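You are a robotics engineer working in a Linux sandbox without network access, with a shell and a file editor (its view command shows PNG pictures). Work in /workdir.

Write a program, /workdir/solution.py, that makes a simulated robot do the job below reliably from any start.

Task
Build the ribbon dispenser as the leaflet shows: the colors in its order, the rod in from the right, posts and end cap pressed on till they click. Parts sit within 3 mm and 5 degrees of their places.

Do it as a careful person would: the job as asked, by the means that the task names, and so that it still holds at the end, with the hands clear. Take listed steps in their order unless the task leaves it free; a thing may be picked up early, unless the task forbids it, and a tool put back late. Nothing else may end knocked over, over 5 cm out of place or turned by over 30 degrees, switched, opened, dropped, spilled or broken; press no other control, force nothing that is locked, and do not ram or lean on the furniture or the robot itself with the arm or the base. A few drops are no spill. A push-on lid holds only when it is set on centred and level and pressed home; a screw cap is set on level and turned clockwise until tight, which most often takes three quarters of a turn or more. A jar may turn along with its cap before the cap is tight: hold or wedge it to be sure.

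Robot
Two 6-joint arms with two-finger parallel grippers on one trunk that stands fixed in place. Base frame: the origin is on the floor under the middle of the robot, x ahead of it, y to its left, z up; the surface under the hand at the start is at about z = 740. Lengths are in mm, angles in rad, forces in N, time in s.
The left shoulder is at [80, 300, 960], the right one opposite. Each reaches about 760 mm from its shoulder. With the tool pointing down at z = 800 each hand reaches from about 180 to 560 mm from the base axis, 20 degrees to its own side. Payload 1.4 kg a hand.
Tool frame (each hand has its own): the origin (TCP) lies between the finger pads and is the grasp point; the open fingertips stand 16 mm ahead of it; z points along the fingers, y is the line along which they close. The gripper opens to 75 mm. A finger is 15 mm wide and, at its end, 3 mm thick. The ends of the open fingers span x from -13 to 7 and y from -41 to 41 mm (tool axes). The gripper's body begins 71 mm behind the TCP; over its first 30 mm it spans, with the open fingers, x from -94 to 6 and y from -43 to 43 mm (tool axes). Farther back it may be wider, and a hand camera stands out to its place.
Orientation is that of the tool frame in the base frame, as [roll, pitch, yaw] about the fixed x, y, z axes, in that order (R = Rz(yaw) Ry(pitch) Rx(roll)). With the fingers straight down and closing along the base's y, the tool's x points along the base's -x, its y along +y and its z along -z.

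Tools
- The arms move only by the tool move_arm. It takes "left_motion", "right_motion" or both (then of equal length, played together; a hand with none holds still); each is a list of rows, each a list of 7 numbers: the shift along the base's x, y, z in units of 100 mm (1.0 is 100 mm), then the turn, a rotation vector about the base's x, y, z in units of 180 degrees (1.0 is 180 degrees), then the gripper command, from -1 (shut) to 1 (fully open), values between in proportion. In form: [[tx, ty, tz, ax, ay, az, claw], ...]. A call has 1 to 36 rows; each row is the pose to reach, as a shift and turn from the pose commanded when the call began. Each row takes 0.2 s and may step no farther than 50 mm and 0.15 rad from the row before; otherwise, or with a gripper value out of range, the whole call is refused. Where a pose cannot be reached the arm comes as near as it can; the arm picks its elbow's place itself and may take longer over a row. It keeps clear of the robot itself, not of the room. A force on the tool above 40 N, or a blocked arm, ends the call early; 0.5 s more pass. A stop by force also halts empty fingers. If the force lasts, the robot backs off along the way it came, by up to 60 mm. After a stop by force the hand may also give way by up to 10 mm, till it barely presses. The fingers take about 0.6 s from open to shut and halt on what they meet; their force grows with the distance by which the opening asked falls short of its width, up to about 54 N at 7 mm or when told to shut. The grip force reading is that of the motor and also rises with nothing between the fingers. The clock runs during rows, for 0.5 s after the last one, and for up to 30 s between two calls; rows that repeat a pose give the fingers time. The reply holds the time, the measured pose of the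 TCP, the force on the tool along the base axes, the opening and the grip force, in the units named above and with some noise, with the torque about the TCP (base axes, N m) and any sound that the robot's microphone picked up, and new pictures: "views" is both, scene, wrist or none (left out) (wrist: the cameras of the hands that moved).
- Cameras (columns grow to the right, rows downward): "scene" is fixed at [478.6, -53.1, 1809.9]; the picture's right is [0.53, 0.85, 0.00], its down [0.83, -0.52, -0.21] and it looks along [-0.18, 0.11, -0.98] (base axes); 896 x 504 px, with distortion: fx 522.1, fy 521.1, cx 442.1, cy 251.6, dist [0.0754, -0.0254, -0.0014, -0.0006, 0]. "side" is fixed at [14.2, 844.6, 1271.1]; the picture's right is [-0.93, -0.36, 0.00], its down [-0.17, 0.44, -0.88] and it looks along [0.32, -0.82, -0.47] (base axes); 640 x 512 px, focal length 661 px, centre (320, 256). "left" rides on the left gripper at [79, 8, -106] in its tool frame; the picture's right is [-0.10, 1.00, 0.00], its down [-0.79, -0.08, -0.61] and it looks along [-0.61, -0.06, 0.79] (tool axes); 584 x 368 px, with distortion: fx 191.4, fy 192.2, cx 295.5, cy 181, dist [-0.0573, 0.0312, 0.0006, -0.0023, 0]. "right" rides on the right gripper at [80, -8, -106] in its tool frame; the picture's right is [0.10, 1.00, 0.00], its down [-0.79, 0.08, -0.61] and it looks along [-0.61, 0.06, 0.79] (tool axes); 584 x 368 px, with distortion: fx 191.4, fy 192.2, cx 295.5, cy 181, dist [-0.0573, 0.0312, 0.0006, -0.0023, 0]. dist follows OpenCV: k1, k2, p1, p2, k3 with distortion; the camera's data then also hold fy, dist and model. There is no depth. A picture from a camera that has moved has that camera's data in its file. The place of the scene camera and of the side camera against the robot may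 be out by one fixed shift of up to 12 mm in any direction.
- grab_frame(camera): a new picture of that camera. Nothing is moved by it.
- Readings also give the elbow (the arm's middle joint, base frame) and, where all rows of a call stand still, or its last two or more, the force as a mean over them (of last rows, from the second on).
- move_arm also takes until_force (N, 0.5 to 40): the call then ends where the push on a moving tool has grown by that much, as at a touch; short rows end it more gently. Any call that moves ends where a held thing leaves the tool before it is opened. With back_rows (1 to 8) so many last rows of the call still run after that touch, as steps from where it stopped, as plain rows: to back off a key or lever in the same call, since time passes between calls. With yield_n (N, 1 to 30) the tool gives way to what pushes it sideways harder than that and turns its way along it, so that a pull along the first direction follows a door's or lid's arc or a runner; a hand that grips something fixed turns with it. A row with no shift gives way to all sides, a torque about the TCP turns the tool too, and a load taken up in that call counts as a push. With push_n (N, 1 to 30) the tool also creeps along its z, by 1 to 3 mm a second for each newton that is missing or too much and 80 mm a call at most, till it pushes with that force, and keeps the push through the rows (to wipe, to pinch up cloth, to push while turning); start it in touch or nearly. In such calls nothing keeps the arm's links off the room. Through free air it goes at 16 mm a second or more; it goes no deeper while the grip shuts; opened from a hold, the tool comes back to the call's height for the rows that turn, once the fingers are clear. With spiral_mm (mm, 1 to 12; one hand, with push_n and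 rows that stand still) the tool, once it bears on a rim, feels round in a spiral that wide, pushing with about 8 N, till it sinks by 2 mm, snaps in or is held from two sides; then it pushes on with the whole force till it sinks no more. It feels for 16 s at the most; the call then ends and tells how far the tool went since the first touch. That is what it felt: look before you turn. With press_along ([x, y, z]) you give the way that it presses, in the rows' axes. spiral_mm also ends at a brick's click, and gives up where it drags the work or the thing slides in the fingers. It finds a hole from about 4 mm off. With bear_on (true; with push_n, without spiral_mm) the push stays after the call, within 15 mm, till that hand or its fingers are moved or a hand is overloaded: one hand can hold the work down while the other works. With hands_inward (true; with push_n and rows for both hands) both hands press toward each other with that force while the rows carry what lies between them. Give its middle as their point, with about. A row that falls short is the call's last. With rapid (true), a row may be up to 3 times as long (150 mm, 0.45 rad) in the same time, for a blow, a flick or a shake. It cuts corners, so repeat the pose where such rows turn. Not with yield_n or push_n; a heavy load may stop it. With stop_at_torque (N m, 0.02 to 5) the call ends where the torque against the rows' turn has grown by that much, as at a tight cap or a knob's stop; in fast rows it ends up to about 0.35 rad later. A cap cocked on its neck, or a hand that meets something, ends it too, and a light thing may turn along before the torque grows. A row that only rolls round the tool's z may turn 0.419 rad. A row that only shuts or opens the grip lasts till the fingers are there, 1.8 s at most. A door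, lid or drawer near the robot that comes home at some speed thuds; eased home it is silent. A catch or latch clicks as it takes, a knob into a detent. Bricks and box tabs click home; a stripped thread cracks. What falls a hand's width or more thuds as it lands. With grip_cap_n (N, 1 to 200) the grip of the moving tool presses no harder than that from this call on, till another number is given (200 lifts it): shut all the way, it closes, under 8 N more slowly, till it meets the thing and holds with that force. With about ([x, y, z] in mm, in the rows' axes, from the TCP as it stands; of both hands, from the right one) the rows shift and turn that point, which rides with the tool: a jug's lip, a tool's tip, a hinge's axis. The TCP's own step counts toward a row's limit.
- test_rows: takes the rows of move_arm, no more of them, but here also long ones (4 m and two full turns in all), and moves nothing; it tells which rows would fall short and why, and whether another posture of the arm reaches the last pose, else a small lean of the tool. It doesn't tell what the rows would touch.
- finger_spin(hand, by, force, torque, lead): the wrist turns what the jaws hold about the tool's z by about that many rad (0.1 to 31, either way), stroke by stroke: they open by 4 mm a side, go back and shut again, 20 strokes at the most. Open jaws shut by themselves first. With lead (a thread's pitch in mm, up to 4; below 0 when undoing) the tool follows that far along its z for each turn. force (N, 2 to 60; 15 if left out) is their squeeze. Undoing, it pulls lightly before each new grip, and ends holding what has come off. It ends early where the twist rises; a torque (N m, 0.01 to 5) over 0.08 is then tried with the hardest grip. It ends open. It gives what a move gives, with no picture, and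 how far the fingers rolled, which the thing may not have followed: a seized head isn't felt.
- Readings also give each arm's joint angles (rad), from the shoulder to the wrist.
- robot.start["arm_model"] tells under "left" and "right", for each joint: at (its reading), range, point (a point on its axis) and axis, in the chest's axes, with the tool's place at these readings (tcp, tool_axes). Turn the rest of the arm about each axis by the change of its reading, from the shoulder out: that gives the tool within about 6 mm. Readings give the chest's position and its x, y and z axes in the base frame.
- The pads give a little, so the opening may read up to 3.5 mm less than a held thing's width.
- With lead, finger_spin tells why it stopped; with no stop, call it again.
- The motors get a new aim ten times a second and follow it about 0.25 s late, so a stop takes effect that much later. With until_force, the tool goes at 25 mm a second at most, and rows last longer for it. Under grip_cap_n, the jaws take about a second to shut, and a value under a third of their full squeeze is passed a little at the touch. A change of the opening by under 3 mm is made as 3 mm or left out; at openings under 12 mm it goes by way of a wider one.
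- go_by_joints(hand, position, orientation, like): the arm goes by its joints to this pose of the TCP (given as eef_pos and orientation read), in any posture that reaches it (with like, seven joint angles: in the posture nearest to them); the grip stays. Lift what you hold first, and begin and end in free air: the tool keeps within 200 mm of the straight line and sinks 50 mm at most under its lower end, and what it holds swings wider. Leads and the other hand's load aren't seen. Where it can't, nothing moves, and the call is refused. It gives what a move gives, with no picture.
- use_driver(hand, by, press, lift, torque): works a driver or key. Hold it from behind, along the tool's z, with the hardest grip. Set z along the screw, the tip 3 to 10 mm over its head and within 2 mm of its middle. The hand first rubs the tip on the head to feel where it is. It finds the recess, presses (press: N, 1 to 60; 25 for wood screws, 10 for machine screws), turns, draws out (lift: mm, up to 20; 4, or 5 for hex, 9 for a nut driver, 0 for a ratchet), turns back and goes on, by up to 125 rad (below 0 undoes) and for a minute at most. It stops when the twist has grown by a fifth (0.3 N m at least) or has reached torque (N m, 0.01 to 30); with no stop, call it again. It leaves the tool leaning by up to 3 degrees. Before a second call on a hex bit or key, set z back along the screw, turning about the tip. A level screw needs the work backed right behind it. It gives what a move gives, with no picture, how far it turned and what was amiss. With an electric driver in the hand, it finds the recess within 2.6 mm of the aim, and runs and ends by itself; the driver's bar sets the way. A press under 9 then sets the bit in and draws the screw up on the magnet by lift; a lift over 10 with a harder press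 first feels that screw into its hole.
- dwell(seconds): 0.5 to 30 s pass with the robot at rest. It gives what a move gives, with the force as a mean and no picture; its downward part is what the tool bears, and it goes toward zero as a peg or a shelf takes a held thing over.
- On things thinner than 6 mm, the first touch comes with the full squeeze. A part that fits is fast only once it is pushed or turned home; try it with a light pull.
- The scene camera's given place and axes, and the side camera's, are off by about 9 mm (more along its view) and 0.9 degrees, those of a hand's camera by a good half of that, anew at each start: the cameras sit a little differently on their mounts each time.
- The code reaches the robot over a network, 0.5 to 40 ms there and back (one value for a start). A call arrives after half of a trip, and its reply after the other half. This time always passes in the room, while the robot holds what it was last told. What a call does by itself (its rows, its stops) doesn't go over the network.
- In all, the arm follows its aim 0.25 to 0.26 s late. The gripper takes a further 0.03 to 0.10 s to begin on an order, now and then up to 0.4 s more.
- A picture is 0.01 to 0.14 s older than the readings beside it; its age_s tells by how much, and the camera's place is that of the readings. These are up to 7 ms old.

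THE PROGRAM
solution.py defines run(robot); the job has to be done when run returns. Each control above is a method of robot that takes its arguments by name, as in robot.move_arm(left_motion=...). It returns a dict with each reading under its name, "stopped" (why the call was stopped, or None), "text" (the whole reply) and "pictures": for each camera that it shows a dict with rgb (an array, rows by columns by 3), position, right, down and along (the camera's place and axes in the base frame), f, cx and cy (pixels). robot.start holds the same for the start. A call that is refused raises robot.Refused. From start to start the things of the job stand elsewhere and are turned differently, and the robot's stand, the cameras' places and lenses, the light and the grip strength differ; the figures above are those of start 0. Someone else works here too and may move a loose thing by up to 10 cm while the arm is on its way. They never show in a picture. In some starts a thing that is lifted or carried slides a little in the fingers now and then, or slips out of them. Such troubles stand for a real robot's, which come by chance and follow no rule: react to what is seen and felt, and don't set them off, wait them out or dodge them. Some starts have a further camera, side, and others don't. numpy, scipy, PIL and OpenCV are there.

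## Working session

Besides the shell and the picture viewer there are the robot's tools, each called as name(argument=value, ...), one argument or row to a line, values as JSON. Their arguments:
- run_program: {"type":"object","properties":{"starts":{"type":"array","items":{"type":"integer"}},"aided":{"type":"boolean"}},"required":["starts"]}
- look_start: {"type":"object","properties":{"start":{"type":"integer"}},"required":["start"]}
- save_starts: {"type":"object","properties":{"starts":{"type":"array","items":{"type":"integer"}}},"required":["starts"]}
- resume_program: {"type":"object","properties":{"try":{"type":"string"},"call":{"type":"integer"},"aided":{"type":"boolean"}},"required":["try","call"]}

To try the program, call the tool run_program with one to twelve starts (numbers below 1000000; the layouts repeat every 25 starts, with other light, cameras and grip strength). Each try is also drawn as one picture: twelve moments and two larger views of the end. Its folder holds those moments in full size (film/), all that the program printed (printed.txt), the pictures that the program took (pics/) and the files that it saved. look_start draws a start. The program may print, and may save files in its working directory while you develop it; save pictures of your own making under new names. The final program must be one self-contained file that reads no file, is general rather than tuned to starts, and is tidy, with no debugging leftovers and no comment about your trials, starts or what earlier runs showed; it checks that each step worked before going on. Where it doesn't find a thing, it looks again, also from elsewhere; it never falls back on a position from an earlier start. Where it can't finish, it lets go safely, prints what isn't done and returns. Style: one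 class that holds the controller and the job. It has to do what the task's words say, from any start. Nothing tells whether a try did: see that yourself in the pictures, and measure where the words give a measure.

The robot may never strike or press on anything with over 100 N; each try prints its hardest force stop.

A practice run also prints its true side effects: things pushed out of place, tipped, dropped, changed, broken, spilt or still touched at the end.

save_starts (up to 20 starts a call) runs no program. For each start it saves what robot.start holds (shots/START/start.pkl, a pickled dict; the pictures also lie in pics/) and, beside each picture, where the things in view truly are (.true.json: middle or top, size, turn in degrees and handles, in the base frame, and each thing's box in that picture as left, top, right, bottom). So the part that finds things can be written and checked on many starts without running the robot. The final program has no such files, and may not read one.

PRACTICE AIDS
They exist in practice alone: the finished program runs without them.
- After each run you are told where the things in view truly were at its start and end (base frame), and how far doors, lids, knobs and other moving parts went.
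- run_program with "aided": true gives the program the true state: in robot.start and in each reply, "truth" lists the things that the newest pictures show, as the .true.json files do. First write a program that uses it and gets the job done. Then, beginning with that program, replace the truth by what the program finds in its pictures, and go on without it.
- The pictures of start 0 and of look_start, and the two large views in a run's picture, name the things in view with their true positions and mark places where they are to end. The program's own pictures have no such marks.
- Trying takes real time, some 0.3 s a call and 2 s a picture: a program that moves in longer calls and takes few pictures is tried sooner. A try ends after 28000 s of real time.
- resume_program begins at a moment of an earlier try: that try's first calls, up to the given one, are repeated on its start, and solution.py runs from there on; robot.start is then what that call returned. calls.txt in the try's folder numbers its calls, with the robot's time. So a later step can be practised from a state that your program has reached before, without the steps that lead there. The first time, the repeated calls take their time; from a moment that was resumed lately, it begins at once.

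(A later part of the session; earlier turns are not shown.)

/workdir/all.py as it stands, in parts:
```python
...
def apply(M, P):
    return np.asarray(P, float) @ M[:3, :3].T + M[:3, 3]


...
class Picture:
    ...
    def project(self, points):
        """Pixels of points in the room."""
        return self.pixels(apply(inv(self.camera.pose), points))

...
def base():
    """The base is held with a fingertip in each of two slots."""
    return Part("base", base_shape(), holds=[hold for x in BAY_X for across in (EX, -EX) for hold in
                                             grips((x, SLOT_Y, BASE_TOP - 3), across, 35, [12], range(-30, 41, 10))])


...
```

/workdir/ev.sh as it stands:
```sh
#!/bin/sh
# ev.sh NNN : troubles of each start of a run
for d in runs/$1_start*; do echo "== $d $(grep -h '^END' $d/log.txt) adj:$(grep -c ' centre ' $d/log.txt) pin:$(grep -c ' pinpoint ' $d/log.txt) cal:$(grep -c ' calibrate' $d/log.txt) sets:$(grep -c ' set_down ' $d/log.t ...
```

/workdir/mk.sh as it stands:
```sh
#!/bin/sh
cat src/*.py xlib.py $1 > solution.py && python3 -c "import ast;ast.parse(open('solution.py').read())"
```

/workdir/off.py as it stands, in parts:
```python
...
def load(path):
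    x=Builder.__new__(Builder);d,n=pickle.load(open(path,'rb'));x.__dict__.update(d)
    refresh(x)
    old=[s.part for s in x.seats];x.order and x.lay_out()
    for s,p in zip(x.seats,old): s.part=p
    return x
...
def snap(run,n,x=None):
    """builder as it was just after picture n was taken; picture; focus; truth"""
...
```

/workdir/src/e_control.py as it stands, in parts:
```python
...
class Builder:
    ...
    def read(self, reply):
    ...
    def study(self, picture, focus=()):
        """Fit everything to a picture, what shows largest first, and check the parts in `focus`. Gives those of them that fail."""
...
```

```bash
cd /workdir && n=$(grep -n "HALT the divider does not find" runs/035_start42/log.txt | head -1 | cut -d: -f1); sed -n "$((n-75)),$((n+16))p" runs/035_start42/log.txt | grep -v "vantage\| park " | sed 's/  */ /g' | cut -c1-130
```

```text
 v27 l [] spoo9 purp8 yell8 pink8 
 v28 l [] spoo8 base7 rod 7 yell8 purp8 pink8 gree7 rod4 divi3 bar9 divi6 divi7 
 v28 find3 divider True [514.1 366. 762.2] z [-0.25, -0.97, 0.03] x [-0.32, 0.05, -0.95] 12.8s [1089, 1088, 1087] [12, 90]
116 211s prepare divider divider
 meeting -> (5.4 <284 13 879|yaw -116 lean 167 side -41> <0 15 20|yaw 90 lean 14 side 0> 6) 0.5s
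 meeting -> (6.9 <405 -45 882|yaw -67 lean 158 side 7> <3 0 16|yaw 0 lean -20 side 0> 70) 0.5s
 meeting -> (5.2 <331 -87 916|yaw -123 lean 160 side -24> <0 15 20|yaw 90 lean 14 side 0> 6) 0.5s
 meeting -> (6.5 <416 -67 915|yaw -90 lean 156 side -6> <3 0 16|yaw 0 lean -20 side 0> 70) 0.5s
 plan -> (left <-11 -25 0|yaw 0 lean -180 side -90> 62 None None) 2.5s
116 211s take left divider <-11 -25 0|yaw 0 lean -180 side -90> 62 16
 v29 l [divi] spoo8 base8 rod 8 yell7 purp9 pink7 gree8 divi9 rod6 divi8 divi8 bar9 divi7 
 shut 60.8 55.7
122 236s hand_over left divider
 v30 l [divi] spoo8 base7 rod 8 purp8 pink8 gree7 divi9 rod5 divi7 divi9 bar7 divi6 
 meeting -> (5.4 <389 -90 888|yaw -105 lean 158 side -14> <0 15 20|yaw 90 lean 14 side 0> 6) 0.5s
 v31 l [divi] base8 rod 9 rod8 divi9 divi10 divi8 divi8 end 10 divi6 
 v32 r [divi] base9 spoo6 rod 9 divi9 bar9 end 9 divi9 divi6 
 v33 r [divi] base9 spoo6 rod 9 divi8 bar10 divi6 end 10 
 shut 5.3 56.2
 v34 l [divi] base9 rod 9 spoo10 rod7 divi9 bar9 divi8 divi8 divi10 divi9 end 9 
 v35 r [base,divi] base9 rod 9 spoo9 gree8 rod8 pink7 divi8 bar9 divi9 divi9 divi9 divi9 end 9 purp10 
137 264s insert right divider <499 -78 807|yaw 0 lean 15 side 0>
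 off 34.8 [ 1.1 -0.4 0. ] F [-1.5 -1.2 -0.5]
 v36 r [base,divi] base9 rod 9 spoo9 gree8 rod8 pink8 divi9 bar8 divi9 divi9 divi9 divi9 end 8 
 v37 l [base,divi] base7 base8 rod 9 spoo10 divi9 divi8 divi9 divi7 divi5 divi6 bar8 rod10 
 v38 r [base,divi] base9 rod 9 spoo9 gree8 rod8 divi9 pink7 bar9 divi9 divi9 divi9 divi9 end 9 
 v39 l [base,divi] base7 base7 rod 9 spoo9 divi9 divi8 divi9 divi7 divi7 divi8 bar7 rod10 
 off 17.0 [-1.6 -0.7 0. ] F [0.5 0.4 0.8]
 off 15.1 [ 0.1 -2.8 0. ] F [-0.5 -0.5 0.1]
 off 10.3 [-0.2 0.1 0. ] F [ 0.3 -0.4 2.4]
 v40 r [base,divi] base8 rod 9 spoo9 gree8 rod8 divi9 bar9 divi9 pink8 divi9 divi9 divi9 end 9 
 v41 l [base,divi] base7 base7 rod 8 spoo9 divi9 divi8 divi9 divi7 divi8 divi7 bar8 rod10 
 off 12.0 [ 1. -2.4 0. ] F [-1.1 -0.1 -0.2]
 off 15.2 [ 0.5 -1.6 0. ] F [-0.4 -0.5 0.2]
 off 9.6 [0.4 0.6 0. ] F [0.3 0. 2.9]
 v42 r [base,divi] base8 rod 9 spoo9 gree8 rod8 divi9 bar8 divi9 pink8 divi9 divi9 divi9 end 9 
 v43 l [base,divi] base7 base7 rod 9 spoo9 divi9 divi8 divi9 divi7 divi7 divi7 bar9 rod10 
 off 15.5 [ 0.5 -0.6 0. ] F [0.6 0.7 0.1]
 off 9.4 [0.5 0.6 0. ] F [1.2 0.3 4.2]
 off 15.5 [0.9 0.1 0. ] F [-0.3 -0.7 0.5]
 off 13.7 [-0.2 0.5 0. ] F [1.3 0.8 0.5]
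 off 9.6 [ 0. -0.6 0. ] F [ 0. -0.3 3.9]
 v44 r [base,divi] base9 rod 9 spoo9 gree8 rod8 divi8 bar8 divi9 pink8 divi8 divi9 divi9 end 9 
 v45 l [base,divi] base7 base7 rod 9 spoo9 divi9 divi8 divi9 divi7 divi8 divi8 bar8 rod10 
 off 11.3 [ 1. -1.5 0. ] F [ 1. 0.3 -0.7]
 off 12.3 [ 1.2 -2.3 0. ] F [ 0.7 0.7 -0.8]
 off 9.4 [1.2 0.2 0. ] F [0.1 0.5 4.7]
 off 13.0 [ 0.8 -2.8 0. ] F [-0.1 -0.7 0.1]
 off 14.1 [ 0.3 -1.9 0. ] F [-0.2 -0.1 -0.1]
 off 9.7 [-0.2 -0.6 0. ] F [0. 0.2 5. ]
 off 13.4 [ 0.7 -2.2 0. ] F [-1.8 -0.6 -0.1]
 off 15.1 [0.7 0.8 0. ] F [-2.2 -1.3 0. ]
 off 10.7 [0.1 2.7 0. ] F [-0.7 -0.3 3.7]
 off 11.4 [ 1. -0.1 0. ] F [ 1.5 1.3 -0.6]
 off 12.3 [ 1.7 -2. 0. ] F [2.7 0.3 1.5]
 off 10.7 [ 0.6 -2.7 0. ] F [ 1.9 -0.2 6.8]
 v46 r [base,divi] base9 rod 9 spoo9 gree7 rod8 divi9 pink8 bar8 divi9 divi9 divi9 divi9 end 9 
 v47 l [base,divi] base7 base8 rod 9 spoo9 divi9 divi8 divi9 divi7 divi8 bar8 rod10 
 off 15.0 [-0.9 -0.3 0. ] F [-1.1 -0.3 0.2]
 off 14.1 [-1. -0.7 0. ] F [-0.7 -0.5 0.5]
 off 11.0 [-1. -0.2 0. ] F [ 0.7 -0.3 7.1]
 off 12.7 [ 1.1 -3.5 0. ] F [-0.8 -0.3 -0.4]
 off 13.5 [1.6 1. 0. ] F [0.6 0.8 0.3]
 off 9.2 [0.3 1. 0. ] F [-1. -0.2 3.4]
 off 10.4 [-0.1 0.4 0. ] F [ 0.5 0.5 -0.5]
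 off 11.3 [-1.1 -0.4 0. ] F [ 1.7 -0.5 0.2]
 off 9.6 [0.1 0.2 0. ] F [-0.5 -0.6 3.3]
 off 14.3 [ 0. -0.1 0. ] F [-1.9 0. 0. ]
 off 14.2 [0.4 0. 0. ] F [-1.4 -0.6 -0.3]
 off 10.2 [-0. 1.2 0. ] F [-0.6 -0.1 6.9]
HALT the divider does not find its way in
197 338s fit divider
 v48 r [base,divi] base9 rod 9 spoo9 gree8 rod9 pink7 divi9 bar9 divi9 divi9 divi9 divi9 end 8 
201 341s insert right divider <499 -78 806|yaw 0 lean 14 side 0>
 off 33.3 [ 0.8 -2.9 0. ] F [ 0.5 0.4 -0.3]
 v49 r [base,divi] base9 rod 9 spoo9 gree8 rod7 divi9 pink7 bar9 divi9 divi9 divi9 divi9 end 9 
 v50 l [base,divi] base8 rod 9 rod10 divi9 divi9 divi7 divi7 end 10 divi10 
 v51 r [base,divi] base8 rod 9 spoo9 gree8 rod8 divi9 bar8 pink8 divi9 divi9 divi9 divi9 end 9 
 v52 l [base,divi] base8 rod 9 rod10 divi9 divi9 divi8 divi8 end 10 divi9 
 off 18.7 [-0.7 2.7 0. ] F [-0.8 -1.4 0. ]
 off 17.1 [0. 2.8 0. ] F [0.5 0.2 0. ]
 off 7.4 [-0.5 0.9 0. ] F [ 0.5 -0.1 0.5]
 off 0.3 [-0. -0. 0.] F [-0.5 -0.1 0.8]
 v53 r [base,divi] base9 rod 9 spoo9 gree8 rod8 pink7 bar9 divi8 divi9 divi9 divi9 divi9 purp10 end 9 
 misfit divider [ 0.2 -0.1 -0.1] [-0. 0. 0.2] doubt [0.2 0.3 0.3 0.5 0.3 0.3]
```

```bash
cd /workdir && ./mk.sh && df -h . | tail -1 && du -sh runs
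```

```text
/dev/vda        252G   18G   64G  22% /
16G	runs
```

run_program(
  starts=[48,49,50,51,52,53,54,55,56,57],
)

```text
start 48: the program ran to its end; ended at 884 s after 452 calls; force stops 0; side effects: none; picture: runs/036_start48/film.png
truly, at the start (base frame, mm): dispenser base middle [401.0, 89.0, 758.0], turned -100.0 degrees; white divider middle [235.0, 471.0, 779.0], turned -79.0 degrees; white divider middle [243.0, 426.0, 779.0], turned -79.0 degrees; white divider middle [252.0, 380.0, 779.0], turned -79.0 degrees; white divider middle [261.0, 335.0, 779.0], turned -79.0 degrees; white divider middle [269.0, 290.0, 779.0], turned -79.0 degrees; pink ribbon spool middle [372.0, 371.0, 776.0], turned 11.0 degrees; green ribbon spool middle [384.0, 308.0, 776.0], turned 11.0 degrees; yellow ribbon spool middle [348.0, 496.0, 776.0], turned 11.0 degrees; purple ribbon spool middle [360.0, 433.0, 776.0], turned 11.0 degrees; spool rod middle [434.0, -232.0, 764.0], turned -156.0 degrees; dark guide bar middle [374.0, -257.0, 760.0], turned -66.0 degrees; rod end cap middle [334.0, -356.0, 759.0], turned 24.0 degrees; brass guide post middle [241.0, -189.0, 756.0], turned -20.0 degrees; brass guide post middle [240.0, -244.0, 756.0], turned 167.0 degrees; rod board middle [369.0, -259.0, 752.0], turned -66.0 degrees
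truly, at the end (base frame, mm): dispenser base middle [394.0, 36.0, 758.0], turned -89.0 degrees; white divider middle [416.0, -48.0, 785.0], turned -89.0 degrees; white divider middle [415.0, -6.0, 785.0], turned -89.0 degrees; white divider middle [414.0, 37.0, 785.0], turned -89.0 degrees; white divider middle [413.0, 79.0, 785.0], turned -89.0 degrees; white divider middle [412.0, 119.0, 785.0], turned -89.0 degrees; pink ribbon spool middle [413.0, 99.0, 794.0], turned 1.0 degrees; green ribbon spool middle [415.0, 59.0, 794.0], turned -179.0 degrees; yellow ribbon spool middle [415.0, 16.0, 794.0], turned 1.0 degrees; purple ribbon spool middle [415.0, -26.0, 794.0], turned 1.0 degrees; spool rod middle [413.0, 35.0, 794.0], turned -179.0 degrees; dark guide bar middle [346.0, 36.0, 791.0], turned 91.0 degrees; rod end cap middle [411.0, 136.0, 794.0], turned 1.0 degrees; brass guide post middle [345.0, 119.0, 781.0], turned -166.0 degrees; brass guide post middle [348.0, -49.0, 781.0], turned -166.0 degrees; spool board middle [306.0, 391.0, 750.0], turned -79.0 degrees
The dispenser is built.

start 49: the program ran to its end; ended at 642 s after 373 calls; force stops 0; side effects: none; picture: runs/036_start49/film.png
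truly, at the start (base frame, mm): dispenser base middle [482.0, 9.0, 758.0], turned -83.0 degrees; white divider middle [385.0, 421.0, 779.0], turned -84.0 degrees; white divider middle [390.0, 375.0, 779.0], turned -84.0 degrees; white divider middle [394.0, 329.0, 779.0], turned -84.0 degrees; white divider middle [399.0, 283.0, 779.0], turned -84.0 degrees; white divider middle [404.0, 238.0, 779.0], turned -84.0 degrees; pink ribbon spool middle [513.0, 309.0, 776.0], turned 6.0 degrees; green ribbon spool middle [519.0, 245.0, 776.0], turned 6.0 degrees; yellow ribbon spool middle [500.0, 436.0, 776.0], turned 6.0 degrees; purple ribbon spool middle [506.0, 373.0, 776.0], turned 6.0 degrees; spool rod middle [574.0, -282.0, 764.0], turned -180.0 degrees; dark guide bar middle [509.0, -281.0, 760.0], turned -90.0 degrees; rod end cap middle [433.0, -357.0, 759.0], turned 0.0 degrees; brass guide post middle [395.0, -197.0, 756.0], turned 140.0 degrees; brass guide post middle [415.0, -300.0, 756.0], turned 2.0 degrees; rod board middle [504.0, -281.0, 752.0], turned -90.0 degrees
truly, at the end (base frame, mm): dispenser base middle [403.0, 6.0, 758.0], turned -90.0 degrees; white divider middle [422.0, -78.0, 785.0], turned -90.0 degrees; white divider middle [422.0, -36.0, 785.0], turned -90.0 degrees; white divider middle [422.0, 6.0, 785.0], turned -90.0 degrees; white divider middle [423.0, 48.0, 785.0], turned -90.0 degrees; white divider middle [423.0, 89.0, 785.0], turned -90.0 degrees; pink ribbon spool middle [423.0, 69.0, 794.0], turned 0.0 degrees; green ribbon spool middle [422.0, 28.0, 794.0], turned 0.0 degrees; yellow ribbon spool middle [424.0, -15.0, 794.0], turned 180.0 degrees; purple ribbon spool middle [422.0, -56.0, 794.0], turned 1.0 degrees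; spool rod middle [421.0, 5.0, 794.0], turned 180.0 degrees; dark guide bar middle [355.0, 7.0, 791.0], turned 90.0 degrees; rod end cap middle [422.0, 106.0, 794.0], turned 0.0 degrees; brass guide post middle [355.0, 90.0, 781.0], turned -152.0 degrees; brass guide post middle [354.0, -78.0, 781.0], turned 68.0 degrees; spool board middle [449.0, 335.0, 750.0], turned -84.0 degrees
The dispenser is built.

start 50: the program ran to its end; ended at 927 s after 473 calls; force stops 0; side effects: none; picture: runs/036_start50/film.png
truly, at the start (base frame, mm): dispenser base middle [324.0, 21.0, 758.0], turned -7.0 degrees; white divider middle [262.0, 417.0, 779.0], turned -79.0 degrees; white divider middle [271.0, 371.0, 779.0], turned -79.0 degrees; white divider middle [280.0, 326.0, 779.0], turned -79.0 degrees; white divider middle [289.0, 281.0, 779.0], turned -79.0 degrees; white divider middle [298.0, 236.0, 779.0], turned -79.0 degrees; pink ribbon spool middle [400.0, 318.0, 776.0], turned 11.0 degrees; green ribbon spool middle [413.0, 255.0, 776.0], turned 11.0 degrees; yellow ribbon spool middle [375.0, 443.0, 776.0], turned 11.0 degrees; purple ribbon spool middle [388.0, 380.0, 776.0], turned 11.0 degrees; spool rod middle [441.0, -265.0, 764.0], turned -174.0 degrees; dark guide bar middle [375.0, -270.0, 760.0], turned -84.0 degrees; rod end cap middle [307.0, -352.0, 759.0], turned 6.0 degrees; brass guide post middle [273.0, -201.0, 756.0], turned 145.0 degrees; brass guide post middle [306.0, -282.0, 756.0], turned -117.0 degrees; spool board middle [334.0, 337.0, 750.0], turned -79.0 degrees
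truly, at the end (base frame, mm): dispenser base middle [384.0, 5.0, 758.0], turned -90.0 degrees; white divider middle [403.0, -79.0, 785.0], turned -90.0 degrees; white divider middle [404.0, -37.0, 785.0], turned -90.0 degrees; white divider middle [404.0, 5.0, 785.0], turned -90.0 degrees; white divider middle [404.0, 47.0, 785.0], turned -90.0 degrees; white divider middle [404.0, 89.0, 785.0], turned -90.0 degrees; pink ribbon spool middle [405.0, 67.0, 794.0], turned -1.0 degrees; green ribbon spool middle [404.0, 26.0, 794.0], turned 0.0 degrees; yellow ribbon spool middle [404.0, -15.0, 794.0], turned 0.0 degrees; purple ribbon spool middle [403.0, -58.0, 794.0], turned -1.0 degrees; spool rod middle [403.0, 5.0, 794.0], turned 180.0 degrees; dark guide bar middle [336.0, 6.0, 791.0], turned 89.0 degrees; rod end cap middle [403.0, 106.0, 794.0], turned 0.0 degrees; brass guide post middle [337.0, 90.0, 781.0], turned 176.0 degrees; brass guide post middle [336.0, -78.0, 781.0], turned 132.0 degrees; rod board middle [370.0, -271.0, 752.0], turned -84.0 degrees
The dispenser is built.

start 51: the program ran to its end; ended at 792 s after 424 calls; force stops 0; side effects: none; picture: runs/036_start51/film.png
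truly, at the start (base frame, mm): dispenser base middle [548.0, -12.0, 758.0], turned -163.0 degrees; white divider middle [446.0, 401.0, 779.0], turned -91.0 degrees; white divider middle [445.0, 355.0, 779.0], turned -91.0 degrees; white divider middle [444.0, 309.0, 779.0], turned -91.0 degrees; white divider middle [443.0, 263.0, 779.0], turned -91.0 degrees; white divider middle [443.0, 217.0, 779.0], turned -91.0 degrees; pink ribbon spool middle [559.0, 275.0, 776.0], turned -1.0 degrees; green ribbon spool middle [558.0, 211.0, 776.0], turned -1.0 degrees; yellow ribbon spool middle [562.0, 403.0, 776.0], turned -1.0 degrees; purple ribbon spool middle [561.0, 339.0, 776.0], turned -1.0 degrees; spool rod middle [626.0, -281.0, 764.0], turned -174.0 degrees; dark guide bar middle [561.0, -287.0, 760.0], turned -84.0 degrees; rod end cap middle [493.0, -369.0, 759.0], turned 6.0 degrees; brass guide post middle [446.0, -214.0, 756.0], turned -104.0 degrees; brass guide post middle [473.0, -289.0, 756.0], turned -121.0 degrees; rod board middle [556.0, -288.0, 752.0], turned -84.0 degrees
truly, at the end (base frame, mm): dispenser base middle [468.0, 0.0, 758.0], turned -90.0 degrees; white divider middle [488.0, -84.0, 785.0], turned -90.0 degrees; white divider middle [488.0, -42.0, 785.0], turned -90.0 degrees; white divider middle [488.0, 0.0, 785.0], turned -90.0 degrees; white divider middle [488.0, 42.0, 785.0], turned -90.0 degrees; white divider middle [488.0, 83.0, 785.0], turned -90.0 degrees; pink ribbon spool middle [489.0, 64.0, 794.0], turned -179.0 degrees; green ribbon spool middle [489.0, 23.0, 794.0], turned -179.0 degrees; yellow ribbon spool middle [489.0, -21.0, 794.0], turned -180.0 degrees; purple ribbon spool middle [488.0, -61.0, 794.0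], turned 0.0 degrees; spool rod middle [487.0, -1.0, 794.0], turned 180.0 degrees; dark guide bar middle [420.0, 1.0, 791.0], turned 90.0 degrees; rod end cap middle [487.0, 100.0, 794.0], turned 180.0 degrees; brass guide post middle [420.0, 84.0, 781.0], turned 81.0 degrees; brass guide post middle [420.0, -84.0, 781.0], turned 116.0 degrees; rod board middle [554.0, -288.0, 752.0], turned -85.0 degrees
The dispenser is built.

start 52: the program ran to its end; ended at 610 s after 346 calls; force stops 0; side effects: none; picture: runs/036_start52/film.png
truly, at the start (base frame, mm): dispenser base middle [420.0, -26.0, 758.0], turned -28.0 degrees; white divider middle [353.0, 377.0, 779.0], turned -103.0 degrees; white divider middle [343.0, 332.0, 779.0], turned -103.0 degrees; white divider middle [332.0, 288.0, 779.0], turned -103.0 degrees; white divider middle [322.0, 243.0, 779.0], turned -103.0 degrees; white divider middle [312.0, 198.0, 779.0], turned -103.0 degrees; pink ribbon spool middle [438.0, 230.0, 776.0], turned -13.0 degrees; green ribbon spool middle [424.0, 168.0, 776.0], turned -13.0 degrees; yellow ribbon spool middle [467.0, 355.0, 776.0], turned -13.0 degrees; purple ribbon spool middle [453.0, 293.0, 776.0], turned -13.0 degrees; spool rod middle [515.0, -312.0, 764.0], turned 176.0 degrees; dark guide bar middle [450.0, -306.0, 760.0], turned -94.0 degrees; rod end cap middle [369.0, -375.0, 759.0], turned -5.0 degrees; brass guide post middle [381.0, -220.0, 763.0], turned 86.0 degrees; brass guide post middle [361.0, -285.0, 756.0], turned 5.0 degrees; spool board middle [386.0, 275.0, 750.0], turned -103.0 degrees
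truly, at the end (base frame, mm): dispenser base middle [396.0, -8.0, 758.0], turned -90.0 degrees; white divider middle [416.0, -91.0, 785.0], turned -90.0 degrees; white divider middle [416.0, -50.0, 785.0], turned -90.0 degrees; white divider middle [415.0, -8.0, 785.0], turned -90.0 degrees; white divider middle [415.0, 34.0, 785.0], turned -90.0 degrees; white divider middle [415.0, 76.0, 785.0], turned -90.0 degrees; pink ribbon spool middle [415.0, 56.0, 794.0], turned 0.0 degrees; green ribbon spool middle [415.0, 14.0, 794.0], turned 1.0 degrees; yellow ribbon spool middle [415.0, -29.0, 794.0], turned 1.0 degrees; purple ribbon spool middle [416.0, -69.0, 794.0], turned 0.0 degrees; spool rod middle [414.0, -7.0, 794.0], turned -179.0 degrees; dark guide bar middle [348.0, -8.0, 791.0], turned 90.0 degrees; rod end cap middle [414.0, 94.0, 794.0], turned 0.0 degrees; brass guide post middle [348.0, -93.0, 781.0], turned 136.0 degrees; brass guide post middle [347.0, 75.0, 781.0], turned -67.0 degrees; rod board middle [445.0, -306.0, 752.0], turned -94.0 degrees
The dispenser is built.

start 53: the program ran to its end; ended at 679 s after 364 calls; force stops 0; side effects: none; picture: runs/036_start53/film.png
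truly, at the start (base frame, mm): dispenser base middle [348.0, -13.0, 758.0], turned -165.0 degrees; white divider middle [258.0, 431.0, 779.0], turned -89.0 degrees; white divider middle [259.0, 385.0, 779.0], turned -89.0 degrees; white divider middle [260.0, 339.0, 779.0], turned -89.0 degrees; white divider middle [261.0, 293.0, 779.0], turned -89.0 degrees; white divider middle [263.0, 247.0, 779.0], turned -89.0 degrees; pink ribbon spool middle [377.0, 310.0, 776.0], turned 1.0 degrees; green ribbon spool middle [379.0, 246.0, 776.0], turned 1.0 degrees; yellow ribbon spool middle [374.0, 438.0, 776.0], turned 1.0 degrees; purple ribbon spool middle [375.0, 374.0, 776.0], turned 1.0 degrees; spool rod middle [433.0, -279.0, 764.0], turned -179.0 degrees; dark guide bar middle [367.0, -279.0, 760.0], turned -89.0 degrees; rod end cap middle [293.0, -355.0, 759.0], turned 1.0 degrees; brass guide post middle [267.0, -227.0, 756.0], turned -12.0 degrees; brass guide post middle [289.0, -250.0, 756.0], turned 37.0 degrees; spool board middle [315.0, 340.0, 750.0], turned -89.0 degrees
truly, at the end (base frame, mm): dispenser base middle [393.0, 9.0, 758.0], turned -89.0 degrees; white divider middle [414.0, -74.0, 785.0], turned -89.0 degrees; white divider middle [413.0, -33.0, 785.0], turned -89.0 degrees; white divider middle [412.0, 9.0, 785.0], turned -89.0 degrees; white divider middle [411.0, 51.0, 785.0], turned -88.0 degrees; white divider middle [410.0, 92.0, 785.0], turned -89.0 degrees; pink ribbon spool middle [411.0, 73.0, 794.0], turned 1.0 degrees; green ribbon spool middle [412.0, 32.0, 794.0], turned 1.0 degrees; yellow ribbon spool middle [414.0, -11.0, 794.0], turned 1.0 degrees; purple ribbon spool middle [414.0, -54.0, 794.0], turned 1.0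 degrees; spool rod middle [411.0, 9.0, 794.0], turned 2.0 degrees; dark guide bar middle [345.0, 7.0, 791.0], turned -89.0 degrees; rod end cap middle [409.0, 110.0, 794.0], turned 1.0 degrees; brass guide post middle [347.0, -76.0, 781.0], turned -138.0 degrees; brass guide post middle [343.0, 92.0, 781.0], turned -150.0 degrees; rod board middle [362.0, -279.0, 752.0], turned -89.0 degrees
The dispenser is built.

start 54: the program ran to its end; ended at 659 s after 382 calls; force stops 0; side effects: none; picture: runs/036_start54/film.png
truly, at the start (base frame, mm): dispenser base middle [495.0, 178.0, 758.0], turned 101.0 degrees; white divider middle [363.0, 549.0, 779.0], turned -87.0 degrees; white divider middle [365.0, 503.0, 779.0], turned -87.0 degrees; white divider middle [367.0, 457.0, 779.0], turned -87.0 degrees; white divider middle [370.0, 411.0, 779.0], turned -87.0 degrees; white divider middle [372.0, 365.0, 779.0], turned -87.0 degrees; pink ribbon spool middle [485.0, 431.0, 776.0], turned 3.0 degrees; green ribbon spool middle [488.0, 367.0, 776.0], turned 3.0 degrees; yellow ribbon spool middle [478.0, 559.0, 776.0], turned 3.0 degrees; purple ribbon spool middle [482.0, 495.0, 776.0], turned 3.0 degrees; spool rod middle [521.0, -125.0, 764.0], turned -161.0 degrees; dark guide bar middle [459.0, -145.0, 760.0], turned -71.0 degrees; rod end cap middle [412.0, -241.0, 759.0], turned 19.0 degrees; brass guide post middle [381.0, -80.0, 756.0], turned -52.0 degrees; brass guide post middle [387.0, -147.0, 756.0], turned 155.0 degrees; rod board middle [454.0, -147.0, 752.0], turned -71.0 degrees
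truly, at the end (base frame, mm): dispenser base middle [380.0, 110.0, 758.0], turned -93.0 degrees; white divider middle [396.0, 26.0, 785.0], turned -93.0 degrees; white divider middle [398.0, 66.0, 785.0], turned -93.0 degrees; white divider middle [400.0, 109.0, 785.0], turned -93.0 degrees; white divider middle [402.0, 151.0, 785.0], turned -93.0 degrees; white divider middle [405.0, 192.0, 785.0], turned -93.0 degrees; pink ribbon spool middle [403.0, 171.0, 794.0], turned -3.0 degrees; green ribbon spool middle [402.0, 130.0, 794.0], turned 177.0 degrees; yellow ribbon spool middle [399.0, 90.0, 794.0], turned 177.0 degrees; purple ribbon spool middle [397.0, 47.0, 794.0], turned 177.0 degrees; spool rod middle [400.0, 109.0, 794.0], turned 178.0 degrees; dark guide bar middle [332.0, 113.0, 791.0], turned -93.0 degrees; rod end cap middle [405.0, 210.0, 794.0], turned 178.0 degrees; brass guide post middle [337.0, 196.0, 781.0], turned -54.0 degrees; brass guide post middle [328.0, 28.0, 781.0], turned -25.0 degrees; spool board middle [422.0, 459.0, 750.0], turned -87.0 degrees
The dispenser is built.

start 55: the program ran to its end; ended at 628 s after 372 calls; force stops 0; side effects: none; picture: runs/036_start55/film.png
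truly, at the start (base frame, mm): dispenser base middle [448.0, 0.0, 758.0], turned 166.0 degrees; white divider middle [353.0, 403.0, 779.0], turned -77.0 degrees; white divider middle [363.0, 359.0, 779.0], turned -77.0 degrees; white divider middle [374.0, 314.0, 779.0], turned -77.0 degrees; white divider middle [384.0, 269.0, 779.0], turned -77.0 degrees; white divider middle [395.0, 224.0, 779.0], turned -77.0 degrees; pink ribbon spool middle [494.0, 309.0, 776.0], turned 13.0 degrees; green ribbon spool middle [509.0, 247.0, 776.0], turned 13.0 degrees; yellow ribbon spool middle [464.0, 434.0, 776.0], turned 13.0 degrees; purple ribbon spool middle [479.0, 372.0, 776.0], turned 13.0 degrees; spool rod middle [549.0, -281.0, 764.0], turned 169.0 degrees; dark guide bar middle [485.0, -268.0, 760.0], turned -101.0 degrees; rod end cap middle [396.0, -327.0, 759.0], turned -11.0 degrees; brass guide post middle [393.0, -186.0, 756.0], turned -45.0 degrees; brass guide post middle [441.0, -213.0, 756.0], turned 168.0 degrees; rod board middle [480.0, -267.0, 752.0], turned -101.0 degrees
truly, at the end (base frame, mm): dispenser base middle [391.0, 19.0, 758.0], turned -93.0 degrees; white divider middle [407.0, -66.0, 785.0], turned -93.0 degrees; white divider middle [409.0, -24.0, 785.0], turned -93.0 degrees; white divider middle [411.0, 18.0, 785.0], turned -93.0 degrees; white divider middle [413.0, 60.0, 785.0], turned -93.0 degrees; white divider middle [415.0, 102.0, 785.0], turned -93.0 degrees; pink ribbon spool middle [414.0, 81.0, 794.0], turned 177.0 degrees; green ribbon spool middle [412.0, 40.0, 794.0], turned -3.0 degrees; yellow ribbon spool middle [411.0, 0.0, 794.0], turned 177.0 degrees; purple ribbon spool middle [409.0, -45.0, 794.0],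 turned 177.0 degrees; spool rod middle [411.0, 18.0, 794.0], turned 177.0 degrees; dark guide bar middle [344.0, 22.0, 791.0], turned -93.0 degrees; rod end cap middle [415.0, 119.0, 794.0], turned -3.0 degrees; brass guide post middle [340.0, -63.0, 781.0], turned 30.0 degrees; brass guide post middle [347.0, 105.0, 781.0], turned -29.0 degrees; rod board middle [479.0, -267.0, 752.0], turned -101.0 degrees
The dispenser is built.

start 56: the program ran to its end; ended at 710 s after 403 calls; force stops 0; side effects: none; picture: runs/036_start56/film.png
truly, at the start (base frame, mm): dispenser base middle [361.0, 76.0, 758.0], turned 156.0 degrees; white divider middle [320.0, 447.0, 779.0], turned -85.0 degrees; white divider middle [323.0, 401.0, 779.0], turned -85.0 degrees; white divider middle [327.0, 355.0, 779.0], turned -85.0 degrees; white divider middle [331.0, 309.0, 779.0], turned -85.0 degrees; white divider middle [335.0, 264.0, 779.0], turned -85.0 degrees; pink ribbon spool middle [445.0, 333.0, 776.0], turned 5.0 degrees; green ribbon spool middle [451.0, 269.0, 776.0], turned 5.0 degrees; yellow ribbon spool middle [435.0, 460.0, 776.0], turned 5.0 degrees; purple ribbon spool middle [440.0, 397.0, 776.0], turned 5.0 degrees; spool rod middle [466.0, -189.0, 764.0], turned -173.0 degrees; dark guide bar middle [401.0, -196.0, 760.0], turned -83.0 degrees; rod end cap middle [335.0, -279.0, 759.0], turned 7.0 degrees; brass guide post middle [264.0, -160.0, 748.0], turned -178.0 degrees; brass guide post middle [342.0, -161.0, 756.0], turned 28.0 degrees; spool board middle [382.0, 360.0, 750.0], turned -85.0 degrees
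truly, at the end (base frame, mm): dispenser base middle [384.0, 70.0, 758.0], turned -95.0 degrees; white divider middle [397.0, -15.0, 785.0], turned -95.0 degrees; white divider middle [400.0, 26.0, 785.0], turned -95.0 degrees; white divider middle [404.0, 68.0, 785.0], turned -95.0 degrees; white divider middle [407.0, 110.0, 785.0], turned -95.0 degrees; white divider middle [410.0, 151.0, 785.0], turned -95.0 degrees; pink ribbon spool middle [408.0, 132.0, 794.0], turned -4.0 degrees; green ribbon spool middle [406.0, 89.0, 794.0], turned -5.0 degrees; yellow ribbon spool middle [402.0, 47.0, 794.0], turned -5.0 degrees; purple ribbon spool middle [399.0, 6.0, 794.0], turned -5.0 degrees; spool rod middle [403.0, 66.0, 794.0], turned 176.0 degrees; dark guide bar middle [336.0, 73.0, 791.0], turned -95.0 degrees; rod end cap middle [411.0, 167.0, 794.0], turned 176.0 degrees; brass guide post middle [343.0, 157.0, 781.0], turned -85.0 degrees; brass guide post middle [329.0, -10.0, 781.0], turned -174.0 degrees; spool board middle [382.0, 360.0, 750.0], turned -85.0 degrees
The dispenser is built.

start 57: the program ran to its end; ended at 848 s after 469 calls; force stops 0; side effects: none; picture: runs/036_start57/film.png
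truly, at the start (base frame, mm): dispenser base middle [365.0, 118.0, 758.0], turned -177.0 degrees; white divider middle [333.0, 476.0, 779.0], turned -98.0 degrees; white divider middle [327.0, 431.0, 779.0], turned -98.0 degrees; white divider middle [320.0, 385.0, 779.0], turned -98.0 degrees; white divider middle [314.0, 340.0, 779.0], turned -98.0 degrees; white divider middle [308.0, 294.0, 779.0], turned -98.0 degrees; pink ribbon spool middle [431.0, 338.0, 776.0], turned -8.0 degrees; green ribbon spool middle [423.0, 275.0, 776.0], turned -8.0 degrees; yellow ribbon spool middle [448.0, 465.0, 776.0], turned -8.0 degrees; purple ribbon spool middle [440.0, 402.0, 776.0], turned -8.0 degrees; spool rod middle [485.0, -234.0, 764.0], turned -175.0 degrees; dark guide bar middle [419.0, -239.0, 760.0], turned -85.0 degrees; rod end cap middle [350.0, -320.0, 759.0], turned 5.0 degrees; brass guide post middle [270.0, -163.0, 748.0], turned 141.0 degrees; brass guide post middle [340.0, -203.0, 756.0], turned -4.0 degrees; rod board middle [414.0, -239.0, 752.0], turned -85.0 degrees
truly, at the end (base frame, mm): dispenser base middle [392.0, 25.0, 758.0], turned -92.0 degrees; white divider middle [410.0, -59.0, 785.0], turned -92.0 degrees; white divider middle [411.0, -17.0, 785.0], turned -91.0 degrees; white divider middle [412.0, 25.0, 785.0], turned -91.0 degrees; white divider middle [413.0, 67.0, 785.0], turned -91.0 degrees; white divider middle [414.0, 107.0, 785.0], turned -92.0 degrees; pink ribbon spool middle [414.0, 87.0, 794.0], turned -2.0 degrees; green ribbon spool middle [413.0, 47.0, 794.0], turned -1.0 degrees; yellow ribbon spool middle [412.0, 3.0, 794.0], turned 179.0 degrees; purple ribbon spool middle [411.0, -39.0, 794.0], turned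 178.0 degrees; spool rod middle [411.0, 24.0, 794.0], turned -1.0 degrees; dark guide bar middle [344.0, 27.0, 791.0], turned -92.0 degrees; rod end cap middle [413.0, 125.0, 794.0], turned 177.0 degrees; brass guide post middle [346.0, 111.0, 781.0], turned -149.0 degrees; brass guide post middle [342.0, -57.0, 781.0], turned -10.0 degrees; spool board middle [375.0, 377.0, 750.0], turned -98.0 degrees
The dispenser is built.
```

```bash
cd /workdir && ./ev.sh 036 6; for d in runs/036_start*; do echo $d $(grep "misfit rod\|misfit end cap" $d/log.txt | tail -2 | cut -c1-45) $(grep -c push_rod_home $d/log.txt); done
```

```text
== runs/036_start48 END 14 104 pictures, cpu 113 odd [20, 23] adj:6 pin:1 cal:1 sets:4
HALT the post is not where it was
== runs/036_start49 END 14 87 pictures, cpu 63 odd [11, 22] adj:2 pin:0 cal:1 sets:3
== runs/036_start50 END 14 112 pictures, cpu 120 odd [15, 9] adj:4 pin:1 cal:1 sets:6
   ! 261 stopped in row 12 (right hand): the held thing left the tool; the commanded pose is now the measured one
HALT stopped in row 12 (right hand): the held thing left the tool; the commanded pose is now the measured one
== runs/036_start51 END 14 104 pictures, cpu 89 odd [13, 29] adj:8 pin:0 cal:3 sets:4
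HALT the green spool is out of reach
== runs/036_start52 END 14 79 pictures, cpu 64 odd [14, 17] adj:0 pin:0 cal:1 sets:2
== runs/036_start53 END 14 85 pictures, cpu 82 odd [15, 21] adj:0 pin:0 cal:1 sets:3
== runs/036_start54 END 14 82 pictures, cpu 70 odd [15, 15] adj:0 pin:0 cal:1 sets:4
== runs/036_start55 END 14 82 pictures, cpu 73 odd [10, 9] adj:1 pin:0 cal:1 sets:3
HALT the bar jams short of its seat
== runs/036_start56 END 14 89 pictures, cpu 76 odd [35, 26] adj:8 pin:0 cal:1 sets:4
== runs/036_start57 END 14 114 pictures, cpu 91 odd [27, 27] adj:4 pin:1 cal:1 sets:3
HALT the divider jams short of its seat
HALT the post is not where it was
runs/036_start48 misfit rod [-0. -0. -0.] [0. 0. 0.] doubt misfit end cap [ 1.9 1. -0.1] [ 0. -0. 1
runs/036_start49 misfit rod [ 0.7 0.3 -1.6] [-0. -1.6 -1 misfit end cap [ 0.9 -1.3 -0.1] [-0. -0. 0
runs/036_start50 misfit rod [ 0.6 -0.2 -0. ] [-0. -0. -0 misfit end cap [ 0.9 -1.1 -0.1] [ 0. -0. 0
runs/036_start51 misfit rod [ 2.3 -0.8 -1.4] [-0. -2.7 -0 misfit end cap [ 0.7 -0.7 -0.4] [ 0. -0. 0
runs/036_start52 misfit rod [-1.6 -0.2 -0. ] [ 0. 0. -0.] misfit end cap [-0.9 -0.8 0.1] [ 0. -0. 0
runs/036_start53 misfit rod [ 0.1 -0.1 -0. ] [ 0. 0. -0.] misfit end cap [ 0.2 -0.9 -0.1] [-0. 0. 0
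runs/036_start54 misfit rod [ 0. -0. 0.] [0. 0. 0.] doubt misfit end cap [-0.1 -0.7 -0.4] [-0. -0. 0
runs/036_start55 misfit rod [-1.9 0. -0. ] [0. 0. 0.] do misfit end cap [ 0.4 -0.5 -0.2] [-0. -0. 0
runs/036_start56 misfit rod [ 1.6 0.4 -1.6] [ 0. -0.8 -0 misfit end cap [ 1.7 -0.5 -0.4] [-0. -0. 0
runs/036_start57 misfit rod [-0.1 -0.1 -0. ] [ 0. 0. -0 misfit end cap [ 1.1 -1. -0.3] [-0. 0. 0
```

```bash
cd /workdir && ls runs/036_start56 | grep -v "snap\|^v[0-9]\|state" ; ls runs/036_start56/film; python3 -c "
import json
d=json.load(open('shots/0/pics/000_scene.true.json'))
print(json.dumps(d)[:1500])"
```

```text
calls.txt
film
film.png
log.txt
pics
printed.txt
solution.py
00_0s.png
01_34s.png
02_74s.png
03_99s.png
04_130s.png
05_165s.png
06_234s.png
07_291s.png
08_361s.png
09_444s.png
10_612s.png
11_710s.png
{"time_s": 0.0, "things": [{"name": "dispenser base", "centre": [324.0, 21.0, 758.0], "size": [216.0, 136.0, 36.0], "yaw": -7.0, "tilt": 0, "foot_top_z": [740.0, 776.0], "box": [405, 227, 488, 352]}, {"name": "white divider", "centre": [262.0, 417.0, 779.0], "size": [6.0, 70.0, 62.0], "yaw": -79.0, "tilt": 0, "foot_top_z": [748.0, 810.0]}, {"name": "white divider", "centre": [271.0, 371.0, 779.0], "size": [6.0, 70.0, 62.0], "yaw": -79.0, "tilt": 0, "foot_top_z": [748.0, 810.0], "box": [556, 161, 578, 186]}, {"name": "white divider", "centre": [280.0, 326.0, 779.0], "size": [6.0, 70.0, 62.0], "yaw": -79.0, "tilt": 0, "foot_top_z": [748.0, 810.0], "box": [534, 175, 563, 208]}, {"name": "white divider", "centre": [289.0, 281.0, 779.0], "size": [6.0, 70.0, 62.0], "yaw": -79.0, "tilt": 0, "foot_top_z": [748.0, 810.0], "box": [519, 190, 548, 222]}, {"name": "white divider", "centre": [298.0, 236.0, 779.0], "size": [6.0, 70.0, 62.0], "yaw": -79.0, "tilt": 0, "foot_top_z":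 [748.0, 810.0], "box": [503, 206, 532, 237]}, {"name": "pink ribbon spool", "centre": [400.0, 318.0, 776.0], "size": [56.0, 56.0, 30.0], "yaw": 11.0, "tilt": 90, "foot_top_z": [747.0, 805.0], "box": [563, 227, 595, 257]}, {"name": "green ribbon spool", "centre": [413.0, 255.0, 776.0], "size": [56.0, 56.0, 30.0], "yaw": 11.0, "tilt": 90, "foot_top_z": [747.0, 805.0], "box": [542, 248, 573, 279]}, {"name": "yellow ribbon spool", "centre": [375.0, 443.0, 776.0], "size": [56.0, 56.0, 30.0], "yaw": 11.0, "tilt": 90, "fo
```

```bash
cd /workdir && rm -f tmp/a.png; for s in 48 56 52; do grep -n "push_rod_home\| inspect" runs/036_start$s/log.txt | tr '\n' ' '; echo; done; awk '/insert left end cap/{f=1} f' runs/036_start56/log.txt | grep -A16 " press " | head -22 | cut -c1-190; python3 - <<'E'
from off import *
import re
ims=[]
for run in('036_start56','036_start52','036_start50'):
    L=open(f'runs/{run}/log.txt').read()
    n=int(re.findall(r'v(\d+) r \[rod\]',L)[-1]),*[int(v) for v in re.findall(r'v(\d+) [lr] \[base,divi,divi',L)[-2:]]
    row=[]
    for k in n:
        x,p,f,t=snap(run,k);x.study(p)
        pt=apply(x.base.pose,(-92 if p.camera.name=='left' else 92,20,54));uv=p.project(pt)
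        c=cv2.getRectSubPix(p.rgb[...,::-1].astype(np.uint8),(90,90),tuple(map(float,uv)));row.append(cv2.resize(c,None,fx=4,fy=4,interpolation=cv2.INTER_CUBIC))
    ims.append(np.hstack(row))
cv2.imwrite('tmp/a.png',np.vstack(ims))
E
```

```text
397:398 748s inspect 415:432 824s inspect 422:440 855s push_rod_home 
339:345 585s inspect 353:372 644s inspect 366:396 688s inspect 
327:338 577s inspect 
276 471s press left end cap
       [('l', [414.1, 174.6, 805.4], [0.2, 5.3, 0.3], [0.08, -0.01, 0.01]), ('r', [396.5, -34.3, 800.2], [-1.2, -6.4, 1.6], [-0.06, 0.01, -0.03])]
       [('l', [413.9, 173.4, 805.7], [0.5, 7.5, 0.4], [0.13, -0.04, -0.01]), ('r', [396.7, -33.8, 800.8], [-0.7, -9.9, 1.7], [-0.11, 0.0, -0.07])]
       [('l', [414.4, 172.0, 806.1], [0.8, 12.2, 0.4], [0.14, -0.01, -0.01]), ('r', [396.6, -32.8, 801.4], [-1.3, -13.3, 0.9], [-0.19, 0.03, -0.15])]
       [('l', [413.5, 171.2, 806.5], [0.1, 14.8, -0.5], [0.19, -0.02, 0.03]), ('r', [396.5, -32.1, 801.8], [-1.9, -16.1, -0.4], [-0.19, -0.01, -0.1])]
   ! 281 heard: snap
       [('l', [413.6, 169.2, 807.5], [1.3, 18.0, -1.2], [0.31, -0.05, 0.0]), ('r', [396.6, -31.3, 802.4], [-1.5, -19.0, 0.4], [-0.2, 0.0, -0.11])]
       [('l', [413.7, 173.5, 805.1], [-0.1, 3.0, 0.2], [-0.03, 0.05, 0.01]), ('r', [396.4, -34.2, 799.7], [-1.0, -3.3, 2.9], [0.01, -0.03, -0.05])]
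       [('r', [396.5, -33.5, 800.2], [0.4, -2.7, 1.2], [-0.05, 0.02, -0.01])]
       [('r', [396.5, -34.0, 799.9], [-0.4, -2.4, 2.3], [-0.08, -0.03, 0.01])]
289 490s fit post
289 490s prepare post post
  plan -> (left <-3 0 4|yaw 0 lean 19 side 0> 16 <341 154 785|yaw 15 lean 20 side 0> None) 0.3s
289 490s take left post <-3 0 4|yaw 0 lean 19 side 0> 16 16
289 490s park right
    v69 l [post] rod 9 base8 purp7 rod6 post9 bar9 divi7 post9 
    shut 14.7 52.9
--
306 523s press left post
       [('l', [341.8, 154.4, 785.4], [-0.1, 0.5, 7.2], [0.0, 0.0, -0.01])]
       [('l', [341.3, 154.4, 784.9], [-0.4, 0.3, 12.6], [0.01, -0.04, -0.01])]
       [('l', [340.5, 154.0, 784.2], [0.0, -0.3, 15.3], [0.07, -0.01, -0.02])]
```

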